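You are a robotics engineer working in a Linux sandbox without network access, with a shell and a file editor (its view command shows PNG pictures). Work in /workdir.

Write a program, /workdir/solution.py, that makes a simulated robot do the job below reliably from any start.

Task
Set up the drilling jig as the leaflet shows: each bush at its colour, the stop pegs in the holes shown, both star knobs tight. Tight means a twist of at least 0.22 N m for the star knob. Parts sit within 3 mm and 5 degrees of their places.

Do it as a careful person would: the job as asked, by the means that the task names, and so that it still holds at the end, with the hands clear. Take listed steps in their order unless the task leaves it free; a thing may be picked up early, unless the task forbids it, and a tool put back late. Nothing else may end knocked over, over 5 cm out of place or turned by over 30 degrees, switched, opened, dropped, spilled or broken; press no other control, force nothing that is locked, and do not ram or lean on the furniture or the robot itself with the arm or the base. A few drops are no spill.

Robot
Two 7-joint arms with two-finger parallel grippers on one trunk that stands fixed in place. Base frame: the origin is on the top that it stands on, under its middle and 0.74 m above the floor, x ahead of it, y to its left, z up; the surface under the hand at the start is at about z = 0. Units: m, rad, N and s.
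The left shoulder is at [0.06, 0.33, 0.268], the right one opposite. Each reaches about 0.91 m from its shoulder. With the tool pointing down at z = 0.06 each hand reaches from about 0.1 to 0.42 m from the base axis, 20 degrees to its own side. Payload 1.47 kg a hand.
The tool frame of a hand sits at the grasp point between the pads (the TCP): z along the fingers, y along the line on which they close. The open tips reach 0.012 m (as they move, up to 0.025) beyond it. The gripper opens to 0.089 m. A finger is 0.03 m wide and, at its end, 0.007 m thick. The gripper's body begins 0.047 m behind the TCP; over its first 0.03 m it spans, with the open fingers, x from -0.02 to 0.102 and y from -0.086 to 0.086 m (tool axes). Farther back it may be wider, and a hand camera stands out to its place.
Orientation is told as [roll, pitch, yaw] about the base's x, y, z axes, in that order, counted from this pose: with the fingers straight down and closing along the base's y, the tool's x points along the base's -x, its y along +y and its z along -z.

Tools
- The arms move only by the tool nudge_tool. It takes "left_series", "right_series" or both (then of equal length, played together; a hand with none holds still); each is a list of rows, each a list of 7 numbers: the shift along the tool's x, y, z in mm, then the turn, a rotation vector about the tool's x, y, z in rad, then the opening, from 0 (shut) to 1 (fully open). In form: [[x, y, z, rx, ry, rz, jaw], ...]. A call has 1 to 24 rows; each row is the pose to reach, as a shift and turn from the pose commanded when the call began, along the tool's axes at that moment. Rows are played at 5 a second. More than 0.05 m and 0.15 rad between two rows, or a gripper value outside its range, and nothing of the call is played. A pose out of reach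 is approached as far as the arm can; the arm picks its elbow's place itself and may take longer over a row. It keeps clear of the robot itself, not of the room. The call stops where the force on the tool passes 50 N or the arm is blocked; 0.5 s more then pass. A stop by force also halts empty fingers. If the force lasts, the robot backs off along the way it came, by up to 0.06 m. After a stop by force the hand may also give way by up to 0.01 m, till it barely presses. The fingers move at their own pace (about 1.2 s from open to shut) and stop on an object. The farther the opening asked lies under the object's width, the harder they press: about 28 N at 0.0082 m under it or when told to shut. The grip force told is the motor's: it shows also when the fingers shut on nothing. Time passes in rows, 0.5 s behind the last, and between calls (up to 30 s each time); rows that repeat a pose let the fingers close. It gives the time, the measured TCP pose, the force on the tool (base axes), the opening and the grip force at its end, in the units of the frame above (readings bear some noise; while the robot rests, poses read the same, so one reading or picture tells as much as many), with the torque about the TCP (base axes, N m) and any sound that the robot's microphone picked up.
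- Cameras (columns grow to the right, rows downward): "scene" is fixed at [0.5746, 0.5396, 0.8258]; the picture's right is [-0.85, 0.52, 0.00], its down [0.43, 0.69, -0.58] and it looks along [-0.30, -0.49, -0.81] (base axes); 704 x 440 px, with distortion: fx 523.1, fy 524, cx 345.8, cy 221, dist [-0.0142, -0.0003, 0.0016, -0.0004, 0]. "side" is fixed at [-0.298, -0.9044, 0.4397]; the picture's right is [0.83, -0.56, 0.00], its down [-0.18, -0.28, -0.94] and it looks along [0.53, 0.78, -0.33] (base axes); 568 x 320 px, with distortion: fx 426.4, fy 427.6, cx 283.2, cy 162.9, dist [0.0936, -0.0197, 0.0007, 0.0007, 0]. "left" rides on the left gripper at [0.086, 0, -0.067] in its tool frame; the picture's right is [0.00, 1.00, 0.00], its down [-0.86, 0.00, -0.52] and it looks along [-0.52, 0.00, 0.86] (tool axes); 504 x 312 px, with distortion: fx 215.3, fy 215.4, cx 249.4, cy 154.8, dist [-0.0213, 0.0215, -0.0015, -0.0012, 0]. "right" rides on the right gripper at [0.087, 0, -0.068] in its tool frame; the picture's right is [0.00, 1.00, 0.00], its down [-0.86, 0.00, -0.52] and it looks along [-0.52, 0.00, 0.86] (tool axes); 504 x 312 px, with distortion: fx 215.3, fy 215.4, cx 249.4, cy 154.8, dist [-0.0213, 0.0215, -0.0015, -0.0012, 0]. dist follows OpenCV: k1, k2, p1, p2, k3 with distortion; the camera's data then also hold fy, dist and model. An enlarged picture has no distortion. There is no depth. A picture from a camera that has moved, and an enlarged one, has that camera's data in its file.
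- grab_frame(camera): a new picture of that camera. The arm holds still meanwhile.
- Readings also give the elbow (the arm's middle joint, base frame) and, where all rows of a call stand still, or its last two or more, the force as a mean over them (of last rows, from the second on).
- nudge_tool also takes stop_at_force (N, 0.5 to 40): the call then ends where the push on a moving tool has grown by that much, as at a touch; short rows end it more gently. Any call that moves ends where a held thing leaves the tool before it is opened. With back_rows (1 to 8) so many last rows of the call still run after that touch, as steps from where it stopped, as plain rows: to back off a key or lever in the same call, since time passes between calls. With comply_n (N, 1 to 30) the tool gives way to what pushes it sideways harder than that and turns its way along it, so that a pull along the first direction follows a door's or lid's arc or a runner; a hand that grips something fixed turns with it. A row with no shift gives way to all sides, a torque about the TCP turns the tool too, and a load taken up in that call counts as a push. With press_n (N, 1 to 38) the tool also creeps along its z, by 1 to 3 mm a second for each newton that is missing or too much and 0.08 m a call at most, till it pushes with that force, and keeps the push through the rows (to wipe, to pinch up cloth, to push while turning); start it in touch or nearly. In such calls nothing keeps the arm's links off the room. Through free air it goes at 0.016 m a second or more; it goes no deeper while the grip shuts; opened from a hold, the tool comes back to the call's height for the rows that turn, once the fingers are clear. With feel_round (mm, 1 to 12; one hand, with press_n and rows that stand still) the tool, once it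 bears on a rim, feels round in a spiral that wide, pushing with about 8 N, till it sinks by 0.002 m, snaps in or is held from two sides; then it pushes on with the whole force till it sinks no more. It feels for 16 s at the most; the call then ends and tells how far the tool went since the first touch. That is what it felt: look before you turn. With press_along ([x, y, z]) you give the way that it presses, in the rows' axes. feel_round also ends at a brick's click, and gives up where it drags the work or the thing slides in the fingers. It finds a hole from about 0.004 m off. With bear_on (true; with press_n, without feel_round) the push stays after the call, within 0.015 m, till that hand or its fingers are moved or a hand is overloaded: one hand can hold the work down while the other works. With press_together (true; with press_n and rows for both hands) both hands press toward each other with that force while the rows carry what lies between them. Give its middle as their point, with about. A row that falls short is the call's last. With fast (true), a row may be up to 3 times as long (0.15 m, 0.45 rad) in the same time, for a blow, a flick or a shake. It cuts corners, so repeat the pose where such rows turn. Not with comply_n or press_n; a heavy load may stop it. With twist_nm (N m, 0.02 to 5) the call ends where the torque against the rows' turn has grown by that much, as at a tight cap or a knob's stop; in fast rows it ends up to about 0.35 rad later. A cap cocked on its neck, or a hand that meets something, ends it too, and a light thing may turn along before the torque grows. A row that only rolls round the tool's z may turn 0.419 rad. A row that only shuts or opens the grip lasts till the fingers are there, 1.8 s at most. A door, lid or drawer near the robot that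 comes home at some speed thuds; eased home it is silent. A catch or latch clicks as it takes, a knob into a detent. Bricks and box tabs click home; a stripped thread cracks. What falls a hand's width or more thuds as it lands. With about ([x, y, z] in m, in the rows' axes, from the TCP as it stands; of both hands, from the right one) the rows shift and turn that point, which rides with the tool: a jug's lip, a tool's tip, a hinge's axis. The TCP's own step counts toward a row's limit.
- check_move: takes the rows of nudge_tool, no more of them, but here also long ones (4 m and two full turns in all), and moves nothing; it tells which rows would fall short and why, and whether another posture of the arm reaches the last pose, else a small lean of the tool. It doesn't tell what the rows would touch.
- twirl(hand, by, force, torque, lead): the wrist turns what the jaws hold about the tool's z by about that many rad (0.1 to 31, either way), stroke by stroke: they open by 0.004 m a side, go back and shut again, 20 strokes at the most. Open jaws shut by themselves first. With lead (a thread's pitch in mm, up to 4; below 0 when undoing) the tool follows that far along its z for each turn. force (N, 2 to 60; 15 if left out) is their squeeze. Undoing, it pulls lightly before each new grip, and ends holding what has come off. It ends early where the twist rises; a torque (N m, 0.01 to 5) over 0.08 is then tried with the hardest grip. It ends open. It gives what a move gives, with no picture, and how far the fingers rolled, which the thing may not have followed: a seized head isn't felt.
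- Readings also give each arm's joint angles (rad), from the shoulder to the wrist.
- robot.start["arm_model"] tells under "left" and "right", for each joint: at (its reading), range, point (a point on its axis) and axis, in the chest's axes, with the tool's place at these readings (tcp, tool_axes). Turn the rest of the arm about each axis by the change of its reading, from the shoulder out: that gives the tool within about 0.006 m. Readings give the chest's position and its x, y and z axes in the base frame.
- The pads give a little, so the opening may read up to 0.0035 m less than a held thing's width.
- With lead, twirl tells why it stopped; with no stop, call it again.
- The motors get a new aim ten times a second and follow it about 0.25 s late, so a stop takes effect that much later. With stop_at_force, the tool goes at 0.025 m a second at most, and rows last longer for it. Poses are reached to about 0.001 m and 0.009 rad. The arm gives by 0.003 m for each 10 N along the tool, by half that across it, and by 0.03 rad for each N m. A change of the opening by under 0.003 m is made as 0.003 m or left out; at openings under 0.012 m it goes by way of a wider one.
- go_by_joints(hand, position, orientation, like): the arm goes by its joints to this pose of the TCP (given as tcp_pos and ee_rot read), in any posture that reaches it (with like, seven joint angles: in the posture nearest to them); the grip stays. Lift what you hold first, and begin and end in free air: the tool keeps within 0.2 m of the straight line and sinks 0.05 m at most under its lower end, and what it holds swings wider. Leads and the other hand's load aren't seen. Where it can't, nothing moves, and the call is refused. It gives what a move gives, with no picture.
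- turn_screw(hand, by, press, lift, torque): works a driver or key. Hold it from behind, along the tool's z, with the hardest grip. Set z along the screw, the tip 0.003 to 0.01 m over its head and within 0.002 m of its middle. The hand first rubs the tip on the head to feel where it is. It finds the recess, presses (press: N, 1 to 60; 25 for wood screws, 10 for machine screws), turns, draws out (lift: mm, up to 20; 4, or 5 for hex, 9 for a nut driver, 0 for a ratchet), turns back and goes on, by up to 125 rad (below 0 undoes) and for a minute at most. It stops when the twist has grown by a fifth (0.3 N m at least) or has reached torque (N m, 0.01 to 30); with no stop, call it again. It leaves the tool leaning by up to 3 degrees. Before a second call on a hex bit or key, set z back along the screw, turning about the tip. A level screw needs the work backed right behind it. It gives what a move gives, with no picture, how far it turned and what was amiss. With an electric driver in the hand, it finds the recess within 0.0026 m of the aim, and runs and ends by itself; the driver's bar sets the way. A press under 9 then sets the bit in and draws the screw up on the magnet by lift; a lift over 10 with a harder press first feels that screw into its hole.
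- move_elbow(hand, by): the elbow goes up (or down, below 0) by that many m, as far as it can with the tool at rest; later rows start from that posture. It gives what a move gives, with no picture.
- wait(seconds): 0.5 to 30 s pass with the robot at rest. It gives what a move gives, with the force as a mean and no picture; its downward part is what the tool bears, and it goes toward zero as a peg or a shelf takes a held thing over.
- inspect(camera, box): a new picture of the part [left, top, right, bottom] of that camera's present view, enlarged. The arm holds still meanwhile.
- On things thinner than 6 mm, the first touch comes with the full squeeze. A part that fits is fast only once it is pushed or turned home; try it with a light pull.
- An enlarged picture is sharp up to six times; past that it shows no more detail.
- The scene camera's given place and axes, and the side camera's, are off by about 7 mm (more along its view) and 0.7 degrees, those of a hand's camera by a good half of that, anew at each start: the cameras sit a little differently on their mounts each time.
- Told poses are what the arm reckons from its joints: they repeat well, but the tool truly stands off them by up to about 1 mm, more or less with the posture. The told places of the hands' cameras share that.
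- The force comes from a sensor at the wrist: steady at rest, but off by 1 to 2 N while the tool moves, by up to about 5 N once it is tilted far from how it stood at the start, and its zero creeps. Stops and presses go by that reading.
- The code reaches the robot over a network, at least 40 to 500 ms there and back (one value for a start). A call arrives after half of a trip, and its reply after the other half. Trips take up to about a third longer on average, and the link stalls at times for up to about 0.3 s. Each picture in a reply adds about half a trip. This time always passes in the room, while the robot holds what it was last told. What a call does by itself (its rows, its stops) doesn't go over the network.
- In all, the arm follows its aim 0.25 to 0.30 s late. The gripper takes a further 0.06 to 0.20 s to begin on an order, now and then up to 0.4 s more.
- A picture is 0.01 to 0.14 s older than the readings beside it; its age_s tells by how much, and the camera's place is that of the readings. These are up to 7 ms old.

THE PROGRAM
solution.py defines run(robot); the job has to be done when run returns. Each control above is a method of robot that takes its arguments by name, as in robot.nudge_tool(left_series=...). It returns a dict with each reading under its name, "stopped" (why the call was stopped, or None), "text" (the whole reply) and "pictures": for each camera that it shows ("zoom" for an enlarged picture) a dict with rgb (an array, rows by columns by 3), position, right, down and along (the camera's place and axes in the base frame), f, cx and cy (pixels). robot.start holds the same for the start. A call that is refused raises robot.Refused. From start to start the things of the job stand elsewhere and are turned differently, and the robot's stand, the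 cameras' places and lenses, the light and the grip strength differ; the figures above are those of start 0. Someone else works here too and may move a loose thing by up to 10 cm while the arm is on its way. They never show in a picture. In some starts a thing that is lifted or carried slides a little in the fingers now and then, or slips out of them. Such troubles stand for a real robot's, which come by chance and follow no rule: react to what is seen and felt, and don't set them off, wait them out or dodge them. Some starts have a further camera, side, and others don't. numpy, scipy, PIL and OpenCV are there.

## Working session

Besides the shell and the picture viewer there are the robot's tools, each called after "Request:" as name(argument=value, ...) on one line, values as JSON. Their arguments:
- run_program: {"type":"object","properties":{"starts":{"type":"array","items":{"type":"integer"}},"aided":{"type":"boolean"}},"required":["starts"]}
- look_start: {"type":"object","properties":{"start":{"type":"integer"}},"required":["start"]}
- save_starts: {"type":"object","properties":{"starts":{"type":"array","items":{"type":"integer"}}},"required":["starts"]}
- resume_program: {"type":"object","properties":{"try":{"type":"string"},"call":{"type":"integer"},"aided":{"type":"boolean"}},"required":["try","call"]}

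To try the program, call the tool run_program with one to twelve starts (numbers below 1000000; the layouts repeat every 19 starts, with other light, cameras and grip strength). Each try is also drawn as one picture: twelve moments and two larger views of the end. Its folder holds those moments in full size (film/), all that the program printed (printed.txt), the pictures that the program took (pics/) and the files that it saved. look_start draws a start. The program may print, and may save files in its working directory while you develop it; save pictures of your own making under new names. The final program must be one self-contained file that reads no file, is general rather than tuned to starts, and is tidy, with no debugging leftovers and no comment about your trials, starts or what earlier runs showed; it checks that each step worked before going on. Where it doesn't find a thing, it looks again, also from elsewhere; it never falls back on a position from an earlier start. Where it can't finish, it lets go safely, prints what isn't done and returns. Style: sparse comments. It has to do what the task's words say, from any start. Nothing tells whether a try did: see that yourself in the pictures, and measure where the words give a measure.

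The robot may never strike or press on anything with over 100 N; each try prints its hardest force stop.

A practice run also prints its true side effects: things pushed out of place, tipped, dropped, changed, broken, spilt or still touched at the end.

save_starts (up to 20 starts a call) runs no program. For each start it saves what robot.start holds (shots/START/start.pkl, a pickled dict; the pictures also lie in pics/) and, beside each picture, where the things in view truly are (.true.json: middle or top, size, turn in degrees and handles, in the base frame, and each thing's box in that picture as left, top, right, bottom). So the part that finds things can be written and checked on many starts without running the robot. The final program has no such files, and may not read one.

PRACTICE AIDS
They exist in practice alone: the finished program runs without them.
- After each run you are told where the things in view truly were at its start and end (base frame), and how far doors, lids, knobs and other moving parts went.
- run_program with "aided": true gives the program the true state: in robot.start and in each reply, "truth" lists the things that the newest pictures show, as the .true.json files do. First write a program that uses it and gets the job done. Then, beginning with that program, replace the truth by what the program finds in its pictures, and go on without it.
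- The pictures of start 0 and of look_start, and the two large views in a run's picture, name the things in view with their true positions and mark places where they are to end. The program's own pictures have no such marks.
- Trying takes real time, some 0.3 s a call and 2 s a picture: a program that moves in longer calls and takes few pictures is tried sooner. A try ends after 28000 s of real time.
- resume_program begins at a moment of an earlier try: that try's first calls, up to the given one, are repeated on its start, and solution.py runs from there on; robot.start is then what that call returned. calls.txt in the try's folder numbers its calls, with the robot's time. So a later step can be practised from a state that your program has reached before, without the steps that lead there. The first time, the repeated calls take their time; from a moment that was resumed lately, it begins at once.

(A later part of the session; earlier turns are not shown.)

```bash
cd /workdir && cat ev.sh && ls runs/028_start265 && grep -n -i "force\|stopp" runs/028_start265/log.txt | head -40
```

```text
#!/bin/bash
# ev.sh run : compact story of a run
awk '/^STOCK/{on=1} on' runs/$1/log.txt | grep -v '^   #\|tried\|^base\|^CMP\|^candidates\|^again\|^hold\|^held\|^marks' | sed 's/ x err.*//; s/ tool x.*//; s/ | .*//' | cut -c1-${2:-150}
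calls.txt
err.pkl
film.png
log.txt
printed.txt
solution.py
260:   #125 r nudge_tool 2.8s t=226.0 13 {'stop_at_force': 5} p [ 522.  -323.8   45.6] F [ 0.  -0.2 -0.1] gap 32.0 
264:   #129 r nudge_tool 1.3s t=229.3 3 {'stop_at_force': 35} p [ 522.6 -323.8   71.3] F [-0.2 -0.4 -0.8] gap 18.0 
277:   #143 r nudge_tool 1.9s t=241.7 4 {'stop_at_force': 4} p [337.5  -5.2  67.6] F [ 0.2  0.2 -0.6] gap 18.0 
279:   #145 r nudge_tool 1.4s t=244.3 8 {'stop_at_force': 3} p [337.5  -5.3  62.9] F [-0.1  0.2 -0.6] gap 18.0 stopped in row 5 (right hand): touch [line]
282:   #148 r nudge_tool 1.1s t=247.5 6 {'stop_at_force': 3} p [337.2  -5.6  60.1] F [-0.1 -0.3 -0.8] gap 18.0 stopped in row 3 (right hand): touch [line]
285:   #151 r nudge_tool 1.6s t=251.3 4 {'stop_at_force': 3} p [337.   -5.5  52.1] F [ 0.  -0.1 -0.2] gap 18.0 stopped in row 4 (right hand): touch [line]
295:   #159 r nudge_tool 1.2s t=260.2 3 {'stop_at_force': 6} p [337.2  -9.6  81.1] F [0.3 0.  0.1] gap 25.2 
309:   #169 l nudge_tool 1.7s t=274.6 8 {'stop_at_force': 5} p [152.1  25.3  34.6] F [-0.1 -0.2  0.2] gap 50.0 
313:   #173 l nudge_tool 1.3s t=278.0 3 {'stop_at_force': 35} p [151.7  25.3  59.6] F [-0.3 -0.3 -0.6] gap 36.0 
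322:   #182 l nudge_tool 2.0s t=285.5 4 {'stop_at_force': 4} p [315.2 100.4 110.8] F [-0.2 -0.1 -0.4] gap 36.0 
324:   #184 l nudge_tool 3.0s t=289.6 24 {'stop_at_force': 3} p [315.7 100.   89.8] F [-0.1 -0.1 -0.6] gap 36.0 stopped in row 13 (left hand): touch [line]
327:   #187 l nudge_tool 3.7s t=295.8 18 {'stop_at_force': 3} p [315.3 100.1  53.8] F [-0.1 -0.2 -0.4] gap 36.0 
336:   #194 l nudge_tool 0.9s t=303.9 3 {'stop_at_force': 6} p [315.2  99.5  84. ] F [-0.1 -0.1 -0.2] gap 43.2 
350:   #205 l nudge_tool 1.7s t=316.4 7 {'stop_at_force': 5} p [ 71.5 193.3  38. ] F [-0.6 -0.2 -1.1] gap 50.0 
354:   #209 l nudge_tool 1.5s t=319.8 3 {'stop_at_force': 35} p [ 71.5 192.9  63.6] F [-0.8 -0.5 -1.9] gap 36.0 
363:   #218 l nudge_tool 1.9s t=327.7 4 {'stop_at_force': 4} p [ 315.4 -113.2  114.4] F [-0.2 -0.4 -1.4] gap 36.0 
365:   #220 l nudge_tool 4.9s t=334.1 24 {'stop_at_force': 3} p [ 315.1 -113.6   66.3] F [-0.1  0.1 -1.6] gap 36.0 
366:   #221 l nudge_tool 1.5s t=335.7 5 {'stop_at_force': 3} p [ 315.  -113.4   56.3] F [-0.4 -0.2 -0.7] gap 36.0 
375:   #228 l nudge_tool 1.2s t=344.3 3 {'stop_at_force': 6} p [ 314.2 -121.7   82.2] F [-0.3 -0.2 -1.3] gap 43.2 
388:   #236 l nudge_tool 2.8s t=357.4 13 {'stop_at_force': 5} p [388.8 298.4  45.1] F [-0.3  0.1  0. ] gap 52.4 
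392:   #240 l nudge_tool 1.7s t=360.8 3 {'stop_at_force': 35} p [389.3 297.6  70.9] F [-0.2  0.2 -3.2] gap 38.0 
400:   #247 l nudge_tool 2.2s t=369.5 4 {'stop_at_force': 4} p [315.4  -0.3 101.3] F [ 0.1 -0.1 -3.2] gap 38.0 
402:   #249 l nudge_tool 2.9s t=373.9 14 {'stop_at_force': 3} p [315.2  -0.8  74. ] F [-0.6  0.4 -1.9] gap 38.0 
410:   #255 l nudge_tool 0.9s t=380.9 4 {'stop_at_force': 6} p [314.5  -1.2 104.1] F [-0.2  0.  -0.3] gap 45.6 
423:   #263 l nudge_tool 2.0s t=391.7 8 {'stop_at_force': 5} p [279.1 215.5  45.5] F [-0.1  0.4 -0.1] gap 37.6 
427:   #267 l nudge_tool 2.1s t=395.1 3 {'stop_at_force': 35} p [279.3 215.8  70.3] F [-0.2  0.1 -0.4] gap 24.0 
435:   #274 l nudge_tool 2.5s t=400.7 4 {'stop_at_force': 4} p [315.5 100.3  99.3] F [0.  0.1 0. ] gap 24.0 
437:   #276 l nudge_tool 2.0s t=403.1 7 {'stop_at_force': 3} p [315.7 100.4  95.8] F [-0.4  0.3 -0.2] gap 24.0 stopped in row 4 (left hand): touch [line]
440:   #279 l nudge_tool 5.6s t=406.9 5 {'stop_at_force': 3} p [315.6 100.   87.3] F [-0.3  0.1 -0.3] gap 24.0 stopped in row 5 (left hand): touch [line]
449:   #286 l nudge_tool 0.9s t=415.1 4 {'stop_at_force': 6} p [315.9  99.8 117. ] F [-0.1 -0.1 -0.2] gap 30.8 
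461:   #294 l nudge_tool 2.2s t=425.3 8 {'stop_at_force': 5} p [288.4 262.8  45.6] F [0.  0.3 0.1] gap 37.6 
465:   #298 l nudge_tool 2.2s t=428.7 3 {'stop_at_force': 35} p [287.9 263.2  70.3] F [0.1 0.3 0.1] gap 24.0 
473:   #305 l nudge_tool 2.3s t=436.6 4 {'stop_at_force': 4} p [315.5 -99.6  99.5] F [ 0.  -0.1 -0.2] gap 24.0 
475:   #307 l nudge_tool 4.4s t=439.6 7 {'stop_at_force': 3} p [ 315.8 -100.3   86.9] F [-0.1 -0.1  1.8] gap 24.0 
482:   #312 l nudge_tool 1.0s t=445.6 4 {'stop_at_force': 6} p [ 315.8 -100.5  117.1] F [-0.3  0.1 -0.4] gap 30.8 
495:   #321 l nudge_tool 2.0s t=456.3 8 {'stop_at_force': 5} p [152.3 -60.9  33.4] F [0.  0.  0.1] gap 48.8 
499:   #325 l nudge_tool 2.0s t=459.8 3 {'stop_at_force': 35} p [152.4 -61.1  58.9] F [-0.3  0.3 -0.7] gap 34.4 
508:   #334 l nudge_tool 2.1s t=468.1 4 {'stop_at_force': 4} p [315.6  99.8 109.6] F [-0.4  0.  -0.4] gap 34.4 
510:   #336 l nudge_tool 0.7s t=469.9 1 {'stop_at_force': 6} p [315.9  99.7 109.8] F [-0.2  0.1 -0.5] gap 34.4 
511:   #337 l nudge_tool 1.2s t=471.1 3 {'stop_at_force': 3} p [314.8 100.6 104.9] F [ 3.4 -0.4 -6.1] gap 34.4 stopped in row 3 (left hand): the force on the tool passed its limit at 50 N (the readings are from after the stop) [=meas]
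```

```bash
cd /workdir && sed -n 495,560p runs/028_start265/log.txt | cut -c1-220; cat runs/028_start265/printed.txt | tail -30
```

```text
   #321 l nudge_tool 2.0s t=456.3 8 {'stop_at_force': 5} p [152.3 -60.9  33.4] F [0.  0.  0.1] gap 48.8 
   #322 l nudge_tool 1.6s t=457.9 2  p [152.5 -61.7  33.5] F [-0.2  0.   0.1] gap 34.4 
   #323 l picture 82 pick.note_hold zoom 3.6
hold knob 0.75 0.8 [-0.619  0.467 -0.015] [0.234 0.42  0.484]
   #325 l nudge_tool 2.0s t=459.8 3 {'stop_at_force': 35} p [152.4 -61.1  58.9] F [-0.3  0.3 -0.7] gap 34.4 
   #326 l nudge_tool 1.1s t=460.7 2  p [152.6 -61.1  98.4] F [ 0.   0.2 -0.4] gap 34.4 
   #328 l nudge_tool 1.1s t=461.9 2  p [152.1 -60.7 150.1] F [ 0.   0.1 -0.5] gap 34.4 
   #329 l go_by_joints 2.1s t=464.1 0  p [316.1  99.2 152. ] F [-0.3  0.1 -0.7] gap 34.4 q [ 0.72 -0.31  0.02  2.58  0.    0.88 -0.31] 
   #331 l picture 83 bring.has_slid zoom 2.6
held knob 0.81 [-0.108 -0.032  0.131] [ 0.021  0.103 -0.127] across 0.04 along 0.17
   #332 l picture 84 advance.bring zoom 1.7
base 0.95 [ 0.361 -0.227  0.033] 0.09
   #333 l nudge_tool 1.5s t=466.0 1  p [316.1  99.2 146.7] F [-0.1 -0.1 -0.4] gap 34.4 
   #334 l nudge_tool 2.1s t=468.1 4 {'stop_at_force': 4} p [315.6  99.8 109.6] F [-0.4  0.  -0.4] gap 34.4 
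   #335 l nudge_tool 0.8s t=469.1 2  p [315.9  99.7 109.8] F [-0.2  0.2 -0.5] gap 34.4 
   #336 l nudge_tool 0.7s t=469.9 1 {'stop_at_force': 6} p [315.9  99.7 109.8] F [-0.2  0.1 -0.5] gap 34.4 
   #337 l nudge_tool 1.2s t=471.1 3 {'stop_at_force': 3} p [314.8 100.6 104.9] F [ 3.4 -0.4 -6.1] gap 34.4 stopped in row 3 (left hand): the force on the tool passed its limit at 50 N (the readings are from after the sto
   #338 l nudge_tool 1.1s t=472.1 2  p [314.2 100.4 107.1] F [ 7.9  0.9 -3.8] gap 34.4 
   #339 l nudge_tool 1.3s t=473.1 2  p [315.5 100.7 105.4] F [-0.7 -0.1 -0.5] gap 34.4 
   #340 l nudge_tool 1.0s t=474.1 2  p [315.6 100.5 105.3] F [-3.9  0.   2.7] gap 34.4 
   #341 l nudge_tool 0.9s t=475.1 2  p [315.6 100.4 105.3] F [-1.9  0.8  2.6] gap 34.4 
   #342 l nudge_tool 0.9s t=476.1 2  p [315.4 100.2 105.2] F [-0.5  1.9  4.1] gap 34.4 
>> probe knob [-0.63   0.511 -1.501] x err -0.76 y err 0.29
   #343 l nudge_tool 2.5s t=478.3 8 {'twist_nm': 0.4} p [315.3 100.6 105. ] F [-0.8  2.9  4.3] gap 34.4 q [ 0.78 -0.21 -0.05  2.65 -0.04  0.71 -1.08] 
   #344 l nudge_tool 1.1s t=479.3 2  p [315.3 100.6 105. ] F [ 3.5 -0.5 -5.9] gap 34.4 
   #345 l nudge_tool 1.4s t=480.6 7 {'stop_at_force': 4} p [315.3 100.6 105. ] F [ 0.1  0.3 -0.7] gap 34.4 stopped in row 4 (left hand): touch [line]
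   #346 l nudge_tool 1.1s t=481.6 2  p [315.2 100.6 105. ] F [ 2.3  0.9 -1. ] gap 34.4 
   #347 l nudge_tool 1.3s t=483.0 2  p [314.3 100.4 104.9] F [-0.3  0.2 -0.1] gap 49.6 
   #348 l nudge_tool 2.9s t=487.1 17  p [314.6  99.5 105.1] F [0.3 0.2 0.2] gap 49.6 
   #349 l twirl 38.8s t=530.0 0 {'by': 12.0, 'force': 20, 'torque': 0.4, 'lead': 1.25} p [315.5 100.4 101.4] F [-0.2  0.  -0.2] gap 55.5 fingers rolled: 12.008 | strokes: 5
>> twirl None 12.008 [-0.582  0.808  3.201]
   #350 l nudge_tool 1.2s t=531.3 2  p [315.5 100.4 101.4] F [-0.1 -0.1 -0.3] gap 49.6 
   #351 l nudge_tool 2.8s t=535.9 20  p [315.  100.  102.1] F [ 0.1  0.2 -0.4] gap 49.6 
   #352 l twirl 38.6s t=578.5 0 {'by': 12.0, 'force': 20, 'torque': 0.4, 'lead': 1.25} p [315.1 100.   99.6] F [ 0.1  0.4 -0.4] gap 58.8 fingers rolled: 12.008 | strokes: 5
>> twirl None 12.008 [-0.731  0.175  1.394]
   #353 l nudge_tool 1.0s t=579.7 2  p [315.  100.   99.6] F [-0.1  0.1 -0.4] gap 49.6 
   #354 l nudge_tool 3.0s t=584.4 20  p [315.2 100.1  99.3] F [-0.2  0.1 -0.1] gap 49.6 
   #355 l twirl 39.6s t=626.6 0 {'by': 12.0, 'force': 20, 'torque': 0.4, 'lead': 1.25} p [315.1  99.9  97.3] F [ 0.   0.2 -0.3] gap 51.6 fingers rolled: 12.008 | strokes: 5
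>> twirl None 12.008 [-0.737  0.417 -0.901]
   #356 l nudge_tool 0.9s t=627.6 2  p [315.1  99.9  97.3] F [-0.1  0.1 -0.6] gap 51.6 
   #357 l nudge_tool 2.6s t=632.2 20  p [315.1 100.9  97.1] F [-0.2  0.3 -0.3] gap 51.6 
   #358 l twirl 33.1s t=649.2 0 {'by': 12.0, 'force': 20, 'torque': 0.4, 'lead': 1.25} p [314.8 100.7  97.2] F [-0.5 -0.1 -0.3] gap 58.8 fingers rolled: 1.326 | strokes: 3 | stopped: the twist at the wrist rose to the to
>> twirl the twist at the wrist rose to the torque asked for 1.326 [-0.869  0.673 -1.008]
   #359 l nudge_tool 0.6s t=650.4 2  p [314.8 100.7  97.2] F [-0.3  0.2 -0.4] gap 49.6 
   #360 l nudge_tool 1.7s t=653.6 13  p [316.  100.2  97.3] F [-0.1  0.4 -0.2] gap 49.6 
   #361 l twirl 24.0s t=665.8 0 {'by': 12.0, 'force': 20, 'torque': 0.4, 'lead': 1.25} p [314.8 100.1  97.1] F [-0.1  0.2 -0.5] gap 58.4 fingers rolled: 0.017 | strokes: 2 | stopped: the twist at the wrist rose to the to
>> twirl the twist at the wrist rose to the torque asked for 0.017 [-0.682 -0.265 -1.108]
   #362 l nudge_tool 1.1s t=667.1 2  p [314.7 100.1  97.1] F [-0.2  0.1 -0.3] gap 47.2 
   #363 l nudge_tool 1.1s t=668.9 3 {'stop_at_force': 6} p [314.7  99.7 127.7] F [-0.1  0.1 -0.5] gap 47.2 
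   #364 l nudge_tool 0.4s t=669.7 1  p [314.7 100.1 166.9] F [ 0.   0.1 -0.4] gap 47.2 
   #365 l nudge_tool 0.8s t=671.3 2  p [314.5 100.4 167.4] F [ 0.1  0.2 -0.4] gap 70.4 
   #366 l picture 85 settle.find_in_seat zoom 2.1
base 0.93 [0.45  0.082 0.047] 0.05
>> seen knob 0.83 0.93 [-0.096  0.155  0.972] 0.7 39.6
STEP knob (10, -100, 64.5) 0
plans knob 48 2.35 r g0.60 lean0.30 gap49 r0.167 tw0.4 | 2.35 r g0.60 lean0.30 gap49 r0.167 tw-0.7 | 2.58 r g0.83 lean0.30 gap49 r0.160 tw0.4
   #367 l go_by_joints 2.3s t=675.7 0  p [200.2 330.3 560.2] F [-0.2  0.3 -0.6] gap 70.4 q [ 0.   -0.7  -0.    1.56  0.    2.27  0.  ] 
   #368 r go_by_joints 1.3s t=678.0 0  p [ 206.  -214.6  149.9] F [-0.6  0.   0.1] gap 48.0 q [ 0.77 -0.69 -0.02  2.83 -0.08  1.3  -0.21] 
   #369 r nudge_tool 0.6s t=679.0 2  p [ 206.  -214.8   99.2] F [ 0.  -0.1  0.8] gap 48.0 
   #371 r nudge_tool 0.9s t=680.6 2  p [ 206.  -214.8   99.3] F [-0.2 -0.1  0.6] gap 69.2 
   #372 r picture 86 pick.look_again zoom 2.5
again knob 0.83 [-0.533  0.036  0.   ] 0.1
   #373 r nudge_tool 1.9s t=684.4 8 {'stop_at_force': 5} p [ 194.9 -231.8   32.8] F [-0.4  0.1  0.4] gap 49.2 
   #374 r nudge_tool 1.1s t=685.8 2  p [ 194.9 -231.8   32.8] F [-0.2  0.2  0.4] gap 34.4 
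   #375 r picture 87 pick.note_hold zoom 4.0
hold knob 0.62 0.67 [-0.193  0.339 -0.004] [-0.204  0.112 -0.052]
The jig is set up.
```

```bash
cd /workdir && cat src/54_fitter.py src/60_job.py
```

```text
# ---------------------------------------------------------------- putting parts in their seats

PITCH, TIGHT, STROKE = 1.25, 0.4, 2.4
PUSH_FITS = ('peg', *BORES)
SEATED = 2.2 * MM
PLAIN = {'fence': 0.6, 'riser': 0.55, 'bar': 0.62, 'knob': 0.5}
FEELERS = [pose(np.array([x, y, -3]) * MM) for x, y in ((0, 0), (1.3, 0), (-1.3, 0), (0, 1.3), (0, -1.3))]


def right_way(view, kind, T):
    """Whether the fence has its pins down, or the bar its marks toward the robot."""
    if kind == 'bar':
        marked, marks = marks_of(view, T)
        return bool(marks) and between(T, marked)[1] < 1
    return kind != 'fence' or pins_toward(view, T) >= 0


class Fitter(Hands):
    """Brings a held part to its seat, which is told in the frame of the part that it goes on."""

    def bring(self, arm, base, seat):
        """Takes the part over its seat. Returns the seat as seen from there; None if this grasp won't do."""
        room, thing = self.room, arm.held
        for _ in range(3):
            for _, T, _ in itertools.islice(self.planner.seats(arm, thing, inv(arm.grasp), arm.width, base.T @ seat), 5):
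                T = shifted(T, -Z * EARLY.get(thing.kind, 0) * MM)
                at = T @ inv(arm.grasp)
                if room.travel(arm, shifted(at, Z * (ENTRIES[thing.kind] * MM + 0.045))) and arm.reaches([at]):
                    break
            else:
                return None
            if not self.has_slid(arm):
                return self.sighted(arm, base, arm.look(cube(T[:3, 3], 0.045))) @ inv(base.T) @ T
        return None

    def sighted(self, arm, base, view):
        """The base's pose as this arm's camera has it."""
        T = arm.plate if base is self.room.plate else base.T
        screens = self.room.low([base]) + (arm.held.solids(view.tool @ arm.grasp) if arm.held else [])
        seen, score = fit([view], base.shape, T, (1, 1, 0.3, 0, 0, 0.3), 1.5 * MM, screens)
        log('base', round(score, 2), (seen - T)[:3, 3] * 1e3, round(np.degrees(yaw_of(seen) - yaw_of(T)), 2))
        return seen if score > 0.45 else T

    def push(self, arm, floor, most, zero, step=MM):
        """Goes down, giving way sideways, till the tool is down to floor or pushes with most. Returns its height."""
        for _ in range(50):
            force, height = arm.force - zero, arm.T[2, 3]
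            if force[2] > most or height < floor or (arm.held and arm.is_empty):
                break
            if np.abs(force).max() < 1 and height > floor + 3 * MM:
                if not arm.follow([shifted(arm.aim, Z * (floor + MM - arm.aim[2, 3]))], step=2 * MM, stop_at_force=min(3, most)):
                    continue
                arm.nudge([arm.aim] * 2)
                force = arm.force - zero
            side = 0.25 * MM * force[:2] * (np.linalg.norm(force[:2]) > 0.6)
            if arm.nudge([shifted(arm.aim, [*side, -step])] * 2)['stopped']:
                break
        return arm.T[2, 3]

    def relax(self, arm):
        arm.nudge([pose(arm.T[:3, 3], arm.aim[:3, :3])] * 2)

    def unload(self, arm, zero):
        """Eases off by the force, for when the robot has moved the commanded pose by itself."""
        for _ in range(5):
            if np.linalg.norm(arm.force - zero) > 2:
                arm.nudge([shifted(arm.aim, 0.45 * MM * (arm.force - zero))] * 2)
        arm.aim = pose(arm.T[:3, 3], arm.aim[:3, :3])

    def insert(self, arm, goal):
        """Lowers the part into its seat and lets go."""
        thing = arm.held
        kind, at, entry = thing.kind, goal @ inv(arm.grasp), ENTRIES[thing.kind] * MM
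        level, tight = at[2, 3], kind in PUSH_FITS
        arm.follow([shifted(at, Z * (entry + 0.04))])
        if arm.follow([shifted(at, Z * (entry + 0.003))], step=0.01, stop_at_force=4):
            raise Trouble(f'the {thing.name} met something over its seat')
        arm.nudge([arm.aim] * 2)
        zero = arm.force
        if kind == 'knob':
            self.start_thread(arm, shifted(at, Z * entry), zero)
            return self.screw_down(arm, goal)
        floor = level + (entry - 6 * MM if tight else -MM)
        allowed = entry - 1.5 * MM if tight else max(EARLY.get(kind, 0) + 1, 2) * MM
        for feeler in FEELERS if arm.shallow else ():
            arm.follow([shifted(at, Z * entry) @ feeler])
            if self.push(arm, floor, 2, zero) - level <= allowed or arm.is_empty:
                break
        if arm.shallow:
            self.relax(arm)
            return self.let_go(arm, goal)
        above = self.push(arm, floor, 6, zero) - level
        log('>> probe', kind, (arm.T - at)[:3, 3] * 1e3, 'depth', round((entry - above) * 1e3, 1), 'tool x', at[:2, 0])
        for on_rim in (above > allowed, True):
            if on_rim and not arm.is_empty:
                arm.nudge([arm.aim] * 4, press_n=8, feel_round=3 if tight else 4, press_along=(arm.aim[:3, :3].T @ -Z).tolist())
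                above = arm.T[2, 3] - level
                self.unload(arm, zero)
            if above < entry - 1.2 * MM and (tight or above > allowed):
                above = self.push(arm, floor, 22 if tight else 14, zero) - level
            self.relax(arm)
            log('>> in', kind, (arm.T - at)[:3, 3] * 1e3, round(above * 1e3, 1), 'x err', round((arm.T - at)[:2, 3] @ unit(at[:2, 0]) * 1e3, 2), 'y err', round((arm.T - at)[:2, 3] @ unit(at[:2, 1]) * 1e3, 2))
            if above <= allowed or arm.is_empty:
                return self.let_go(arm, goal)
        raise Trouble(f'the {thing.name} did not find its way in')

    def start_thread(self, arm, at, zero):
        """Sets the knob on the stud's end, turns it a little and tries with a light pull whether the thread has taken."""
        for feeler in FEELERS:
            if arm.follow([at @ feeler], stop_at_force=6) or arm.is_empty:
                break
            self.push(arm, at[2, 3] - 3 * MM, 4, zero)
            log('>> probe knob', (arm.T - at)[:3, 3] * 1e3, 'x err', round((arm.T - at)[:2, 3] @ unit(at[:2, 0]) * 1e3, 2), 'y err', round((arm.T - at)[:2, 3] @ unit(at[:2, 1]) * 1e3, 2))
            arm.follow([arm.aim @ arm.grasp @ flat_pose(0, 0, 0, -a) @ inv(arm.grasp) for a in np.linspace(0.1, 0.8, 8)],
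                       twist_nm=TIGHT)
            self.relax(arm)
            if arm.follow([backed(arm.aim, 0.006)], step=MM, stop_at_force=4) and not arm.is_empty:
                return self.relax(arm)
        raise Trouble('the knob did not take the thread')

    def screw_down(self, arm, goal):
        """Turns the knob down its stud until two tries in a row meet the full twist, and lets go."""
        knob, stops = arm.held, 0
        try:
            for _ in range(8):
                arm.set_gap(0.05)
                back = np.clip(arm.chain.spin * arm.q[6] + STROKE / 2, -3, 3)
                arm.follow([pose([*goal[:2, 3], arm.aim[2, 3]], tool_down(yaw_of(arm.aim) + np.pi + back))])
                reply = arm.call('twirl', hand=arm.side, by=5 * STROKE, force=20, torque=TIGHT, lead=PITCH)
                arm.aim = arm.T
                log('>> twirl', reply['stopped'], reply.get('fingers rolled'), (arm.T @ arm.grasp - goal)[:3, 3] * 1e3)
                stops = (stops if reply['fingers rolled'] < 0.5 else 0) + 1 if 'torque asked' in reply['text'] else 0
                if stops == 2:
                    knob.tight = True
                    return
                if (arm.T @ arm.grasp)[2, 3] < goal[2, 3] - 4 * MM:
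                    break
            raise Trouble('the knob did not become tight')
        finally:
            arm.width = 0.04
            self.let_go(arm, pose(goal[:3, 3], turn(Z * yaw_of(arm.T @ arm.grasp))))

    def tighten(self, knob, goal):
        """Takes hold of a knob that sits on its stud, and screws it down."""
        grip = GRIPS['knob'][0]
        ways = [(cost, arm, T, gap) for arm in self.room.arms for cost, T, gap in self.planner.picks(arm, knob, grip)]
        for _, arm, T, gap in sorted(ways, key=lambda way: way[0])[:6]:
            if self.room.travel(arm, backed(T @ grip.T, 0.06)) and arm.reaches([T @ grip.T]):
                arm.set_gap(gap)
                knob.T = T
                self.close_on(arm, knob, T @ grip.T, grip.width, gap)
                return self.screw_down(arm, goal)
        raise Trouble('the knob cannot be reached on its stud')

    def press_home(self, thing, goal):
        """Pushes on a part's top with the fingertips. Returns the arm, and how high over its seat the part ends."""
        gap, ways = 0.011 * (thing.kind in ('riser', 'washer')), []
        for lean, arm in itertools.product((0.0, -0.15, 0.15), self.room.arms):
            R = tool_down(0, lean)
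            tool = pose(Z * thing.shape.hull[:, 2].max() - R @ [np.sign(lean) * -0.016, 0, tip_reach(gap)], R)
            stands = self.planner.stands(arm, variants(thing.kind, shifted(goal, Z * 2 * MM)), tool, (gap,), thing)
            ways += [(cost + 8 * abs(lean) + sum(between(arm.T, T @ tool)), arm, shifted(T, -Z * 2 * MM) @ tool)
                     for cost, T, _ in itertools.islice(stands, 12 if not lean else 2)]
        for _, arm, at in sorted(ways, key=lambda way: way[0])[:5]:
            high = max(thing.T[2, 3] - goal[2, 3], 0)
            if self.room.travel(arm, shifted(at, Z * (high + 0.04))) and arm.reaches([at]):
                arm.set_gap(gap)
                zero = arm.force
                arm.follow([shifted(at, Z * (high + 0.003))], step=0.006, stop_at_force=3)
                above = self.push(arm, at[2, 3] - 0.003, 36 if thing.kind in PUSH_FITS else 15, zero, 2 * MM) - at[2, 3]
                log('>> pressed', thing.kind, round(above * 1e3, 1), (arm.T - at)[:3, 3] * 1e3)
                self.relax(arm)
                arm.follow([shifted(arm.aim, Z * hover_for(thing))], step=0.02)
                arm.set_gap(0.05)
                return arm, above
        raise Trouble(f'the {thing.name} cannot be pressed home')

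    def cocked(self, view, thing, seat):
        """Fits of a bush or peg that sticks askew in the mouth of its hole."""
        mouth = Z * SHANKS[thing.kind] * MM
        starts = [seat @ pose(mouth, turn(0.15 * np.array([np.cos(a), np.sin(a), 0]))) @ pose(-Z * depth)
                  for a in np.arange(6) * np.pi / 3 for depth in (0.003, 0.007)]
        fits = [fit([view], thing.shape, T, (1.5, 1.5, 3, 6, 6, 0), 3 * MM, self.room.low([thing])) for T in starts]
        return [(T, 0.9 * score) for T, score in fits if np.hypot(*apply(inv(T) @ seat, mouth)[:2]) < 2.5 * MM]

    def find_in_seat(self, arm, thing, base, goal):
        """Looks whether the part is upright in or over its seat, and brings its pose up to date. Returns its height or None."""
        kind, entry = thing.kind, ENTRIES[thing.kind] * MM
        middle = apply(goal, thing.shape.middle)
        for aside in (None, 0.0, 2.0)[arm is None:]:
            arm = arm if aside is None else self.eyes.come_close(middle, thing.shape.radius, aside)
            if arm is None:
                continue
            view = arm.look(cube(middle + Z * entry / 4, thing.shape.radius + 0.012 + entry / 4))
            seat = self.sighted(arm, base, view) @ inv(base.T) @ goal
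            play = 0.5 if thing.shape.radius > 0.05 else 0.15
            slack = (play, play, 3, 2, 2, {'knob': 10, 'riser': 8}.get(kind, 0 if kind in ROUND else 1))
            yaws = {'knob': (0, 0.35, 0.7), 'riser': (0, 0.31, -0.31, 0.63, -0.63)}.get(kind, (0,))
            fits = [fit([view], thing.shape, seat @ flat_pose(0, 0, z, yaw), slack, 3 * MM, self.room.low([thing]))
                    for z in np.arange(0, entry + MM, max(0.004, entry / 8)) for yaw in yaws]
            if kind in PUSH_FITS and max(score for _, score in fits) < 0.55:
                fits += self.cocked(view, thing, seat)
            T, score = max(fits, key=lambda f: f[1] - 3 * abs(f[0][2, 3] - seat[2, 3]))
            log('>> seen', kind, round(score, 2), round(painted(view, thing.shape, T)[0], 2), (T - seat)[:3, 3] * 1e3, round(np.degrees(tilt_of(T)), 1), round(np.degrees(yaw_of(inv(seat) @ T)), 1))
            if score > PLAIN.get(kind, 0.4) and tilt_of(T) < np.radians(16 if kind in PUSH_FITS else 7) and right_way(view, kind, T):
                thing.T = flat_pose(*T[:2, 3], goal[2, 3] + T[2, 3] - seat[2, 3], yaw_of(T))
                return T[2, 3] - seat[2, 3]
        return None

    def settle(self, arm, thing, base, goal):
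        """Sees that a part is in its seat, and presses or screws it home where that is needed."""
        pressed = False
        for _ in range(4):
            height = self.find_in_seat(arm, thing, base, goal)
            if thing.kind == 'washer' and (height is None or abs(height) > SEATED):
                thing.T = shifted(goal, Z * ENTRIES['washer'] * MM)
                above, thing.T = self.press_home(thing, goal)[1], goal
                return abs(above) < 1.4 * MM
            if height is None or (thing.kind == 'riser' and abs(wrap(yaw_of(inv(goal) @ thing.T), np.pi / 2)) > 0.06):
                return False
            if thing.kind == 'knob':
                if thing.tight:
                    return height < SEATED
                self.tighten(thing, goal)
                arm = None
            elif pressed or (abs(height) < SEATED and thing.kind not in PUSH_FITS):
                thing.T[2, 3] = goal[2, 3]
                return True
            else:
                arm, above = self.press_home(thing, goal)
                pressed = abs(above) < SEATED
        return False
# ---------------------------------------------------------------- the job

ATTEMPTS = 20


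class Job:
    def __init__(self, robot):
        self.room = Room(robot)
        self.eyes = Eyes(self.room)
        self.hands = Fitter(self.room, self.eyes)
        self.lost_at = self.at_hand = None
        self.left_to_do, self.misses, self.jolted = ['everything'], 0, False

    def look_round(self):
        """Finds the jig and the parts and reads the leaflet. Returns the steps: (kind, kind of its base, seat in mm)."""
        room, eyes = self.room, self.eyes
        for arm in room.arms:
            arm.follow([shifted(arm.T, Z * max(0.0, 0.37 - arm.T[2, 3]))])
        for arm in room.arms:
            room.park(arm)
        eyes.find_plate()
        eyes.find_leaflet()
        for arm in room.arms[::-1]:
            eyes.learn_camera(arm)
        eyes.find_leaflet()
        pegs = eyes.read_leaflet()
        eyes.take_stock()
        log('STOCK', pegs, eyes.missing()); compare(room, room.arms[0].robot.start)
        if not room.all_of('bar'):
            raise Trouble('the guide bar was not found')
        steps = [('fence', 'plate', (32, 0, 5))] + [('riser', 'plate', (*stud, PLATE_TOP)) for stud in STUDS]
        steps += [('bar', 'plate', (10, 0, 48))] + [('washer', 'plate', (*stud, BAR_TOP)) for stud in STUDS]
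        steps += [('knob', 'plate', (*stud, BAR_TOP + 2.5)) for stud in STUDS]
        steps += [(colour, 'bar', (*hole, 0.5)) for colour, hole in zip(room.all_of('bar')[0].marks, BUSH_HOLES)]
        return steps + [('peg', 'plate', (*hole, 4)) for hole in pegs]

    def loose(self, kind, goal, failures):
        """A part of this kind that is not in the jig yet."""
        room = self.room
        for afresh in (False, True):
            if afresh:
                room.things = [t for t in room.things if t.fitted or t is room.plate]
            if kind in self.eyes.missing():
                self.eyes.take_stock(self.lost_at)
            things = [t for t in room.all_of(kind) if not t.fitted]
            if things:
                return sorted(things, key=lambda t: np.linalg.norm(t.middle - goal[:3, 3]))[failures // 5 % len(things)]
        raise DeadEnd(f'a {NAMES[kind]} was not found')

    def holder(self):
        return next((arm for arm in self.room.arms if arm.held), None)

    def is_home(self, base, goal):
        thing = self.at_hand
        return np.linalg.norm((thing.T - goal)[:2, 3]) < 0.015 and self.hands.settle(None, thing, base, goal)

    def mend_risers(self, bar):
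        """Sets anew any riser that a falling part has turned. False if the bar lies in the way of that."""
        plate, risers = self.room.plate, self.room.all_of('riser')
        if clearance(bar.solids()[0].surface(0.01), [riser.solids()[0] for riser in risers]) < 0.02:
            return False
        for stud in STUDS:
            goal = plate.T @ pose(np.array([*stud, PLATE_TOP]) * MM)
            riser = min(self.room.all_of('riser'), key=lambda t: between(t.T, goal)[0])
            if not self.hands.settle(None, riser, plate, goal):
                riser.fitted = False
                self.do('riser', 'plate', (*stud, PLATE_TOP))
        self.at_hand, self.jolted = bar, False
        return True

    def advance(self, kind, base, seat, attempt, failures):
        """Takes a step as far as it goes in one go. True once the part sits in its place."""
        hands, goal, arm = self.hands, base.T @ seat, self.holder()
        regrip = arm is not None and (failures % 3 == 0 or arm.held is not self.at_hand)
        if arm is None:
            if self.at_hand and self.at_hand.doubtful:
                if self.is_home(base, goal):
                    return True
                self.room.things.remove(self.at_hand)
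                self.lost_at, self.at_hand, self.jolted = self.at_hand.middle, None, True
            self.at_hand = self.loose(kind, goal, failures)
            if self.is_home(base, goal):
                return True
            if self.misses >= (2 if self.at_hand.kind == 'washer' or tilt_of(self.at_hand.T) > 0.1 else 3):
                self.misses -= 1
                if hands.clear_beside(self.at_hand, goal):
                    return False
                self.misses = 0
                if hands.drag(self.at_hand):
                    raise Trouble(f'the {NAMES[kind]} had to be drawn into the open')
            if kind == 'bar' and self.jolted and attempt < ATTEMPTS / 2:
                regrip = not self.mend_risers(self.at_hand)
            arm = hands.pick(self.at_hand, goal, 0.25 * max(failures - 1, attempt - 3, 0))
            if arm is None:
                return False
            self.misses = 0
        regrip |= arm.grip in SHIFTS[kind]
        if lean_of(arm.grasp) > 1.1 and not regrip:
            arm = hands.hand_over(arm)
        seen = None if regrip else hands.bring(arm, base, seat)
        if seen is None:
            hands.set_down(arm, goal)
            return False
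        hands.insert(arm, seen)
        if not hands.settle(arm, self.at_hand, base, goal):
            self.at_hand.tight = False
            raise Trouble(f'the {NAMES[kind]} does not sit in its place')
        return True

    def recover(self, touched):
        """Draws the hands back. A part that will not come along is let go."""
        for arm in self.room.arms:
            arm.call('wait', seconds=0.7)
            self.hands.relax(arm)
            if arm.held and arm.is_empty:
                self.hands.release(arm, arm.T @ arm.grasp)
            if arm.T[2, 3] > 0.16:
                continue
            up = arm.raised(0.075)
            if arm.follow([up], step=0.01, stop_at_force=25 if arm.held else 10):
                self.hands.relax(arm)
                if arm.held:
                    self.hands.release(arm, arm.T @ arm.grasp)
                else:
                    arm.set_gap(arm.gap + 0.008)
                arm.follow([up], step=0.01, stop_at_force=10)
        if touched and self.at_hand and not self.holder():
            self.at_hand.doubtful = True

    def do(self, kind, base_kind, place):
        base, seat, failures = self.room.all_of(base_kind)[0], pose(np.array(place) * MM), 0
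        self.at_hand, self.misses, self.hands.planner.used_spots = None, 0, []
        for attempt in range(ATTEMPTS):
            log('STEP', kind, place, attempt)
            try:
                if self.advance(kind, base, seat, attempt, failures):
                    self.at_hand.fitted = True
                    return
            except DeadEnd:
                raise
            except Exception as trouble:
                print(f'Trying again: {trouble}.'); log('TROUBLE', trouble)
                failures += 1
                self.misses += isinstance(trouble, Cornered)
                self.recover(not isinstance(trouble, Unreached))
        raise DeadEnd(f'the {NAMES[kind]} could not be put in its place')

    def work(self):
        steps = self.look_round()
        for done, step in enumerate(steps):
            self.left_to_do = [NAMES[kind] for kind, _, _ in steps[done:]]
            self.do(*step)
        self.left_to_do = []

    def clear_hands(self):
        arm = self.holder()
        if arm:
            try:
                self.hands.set_down(arm)
            except Trouble:
                if arm.held:
                    self.hands.lower_and_let_go(arm)
        for arm in self.room.arms:
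            self.room.park(arm)


def run(robot):
    job = Job(robot)
    for part in (job.work, job.clear_hands):
        try:
            part()
        except Exception as trouble:
            print(f'Stopped: {trouble}.'); log('STOPPED', trouble)
    print('Not done: ' + ', '.join(job.left_to_do) if job.left_to_do else 'The jig is set up.')
```

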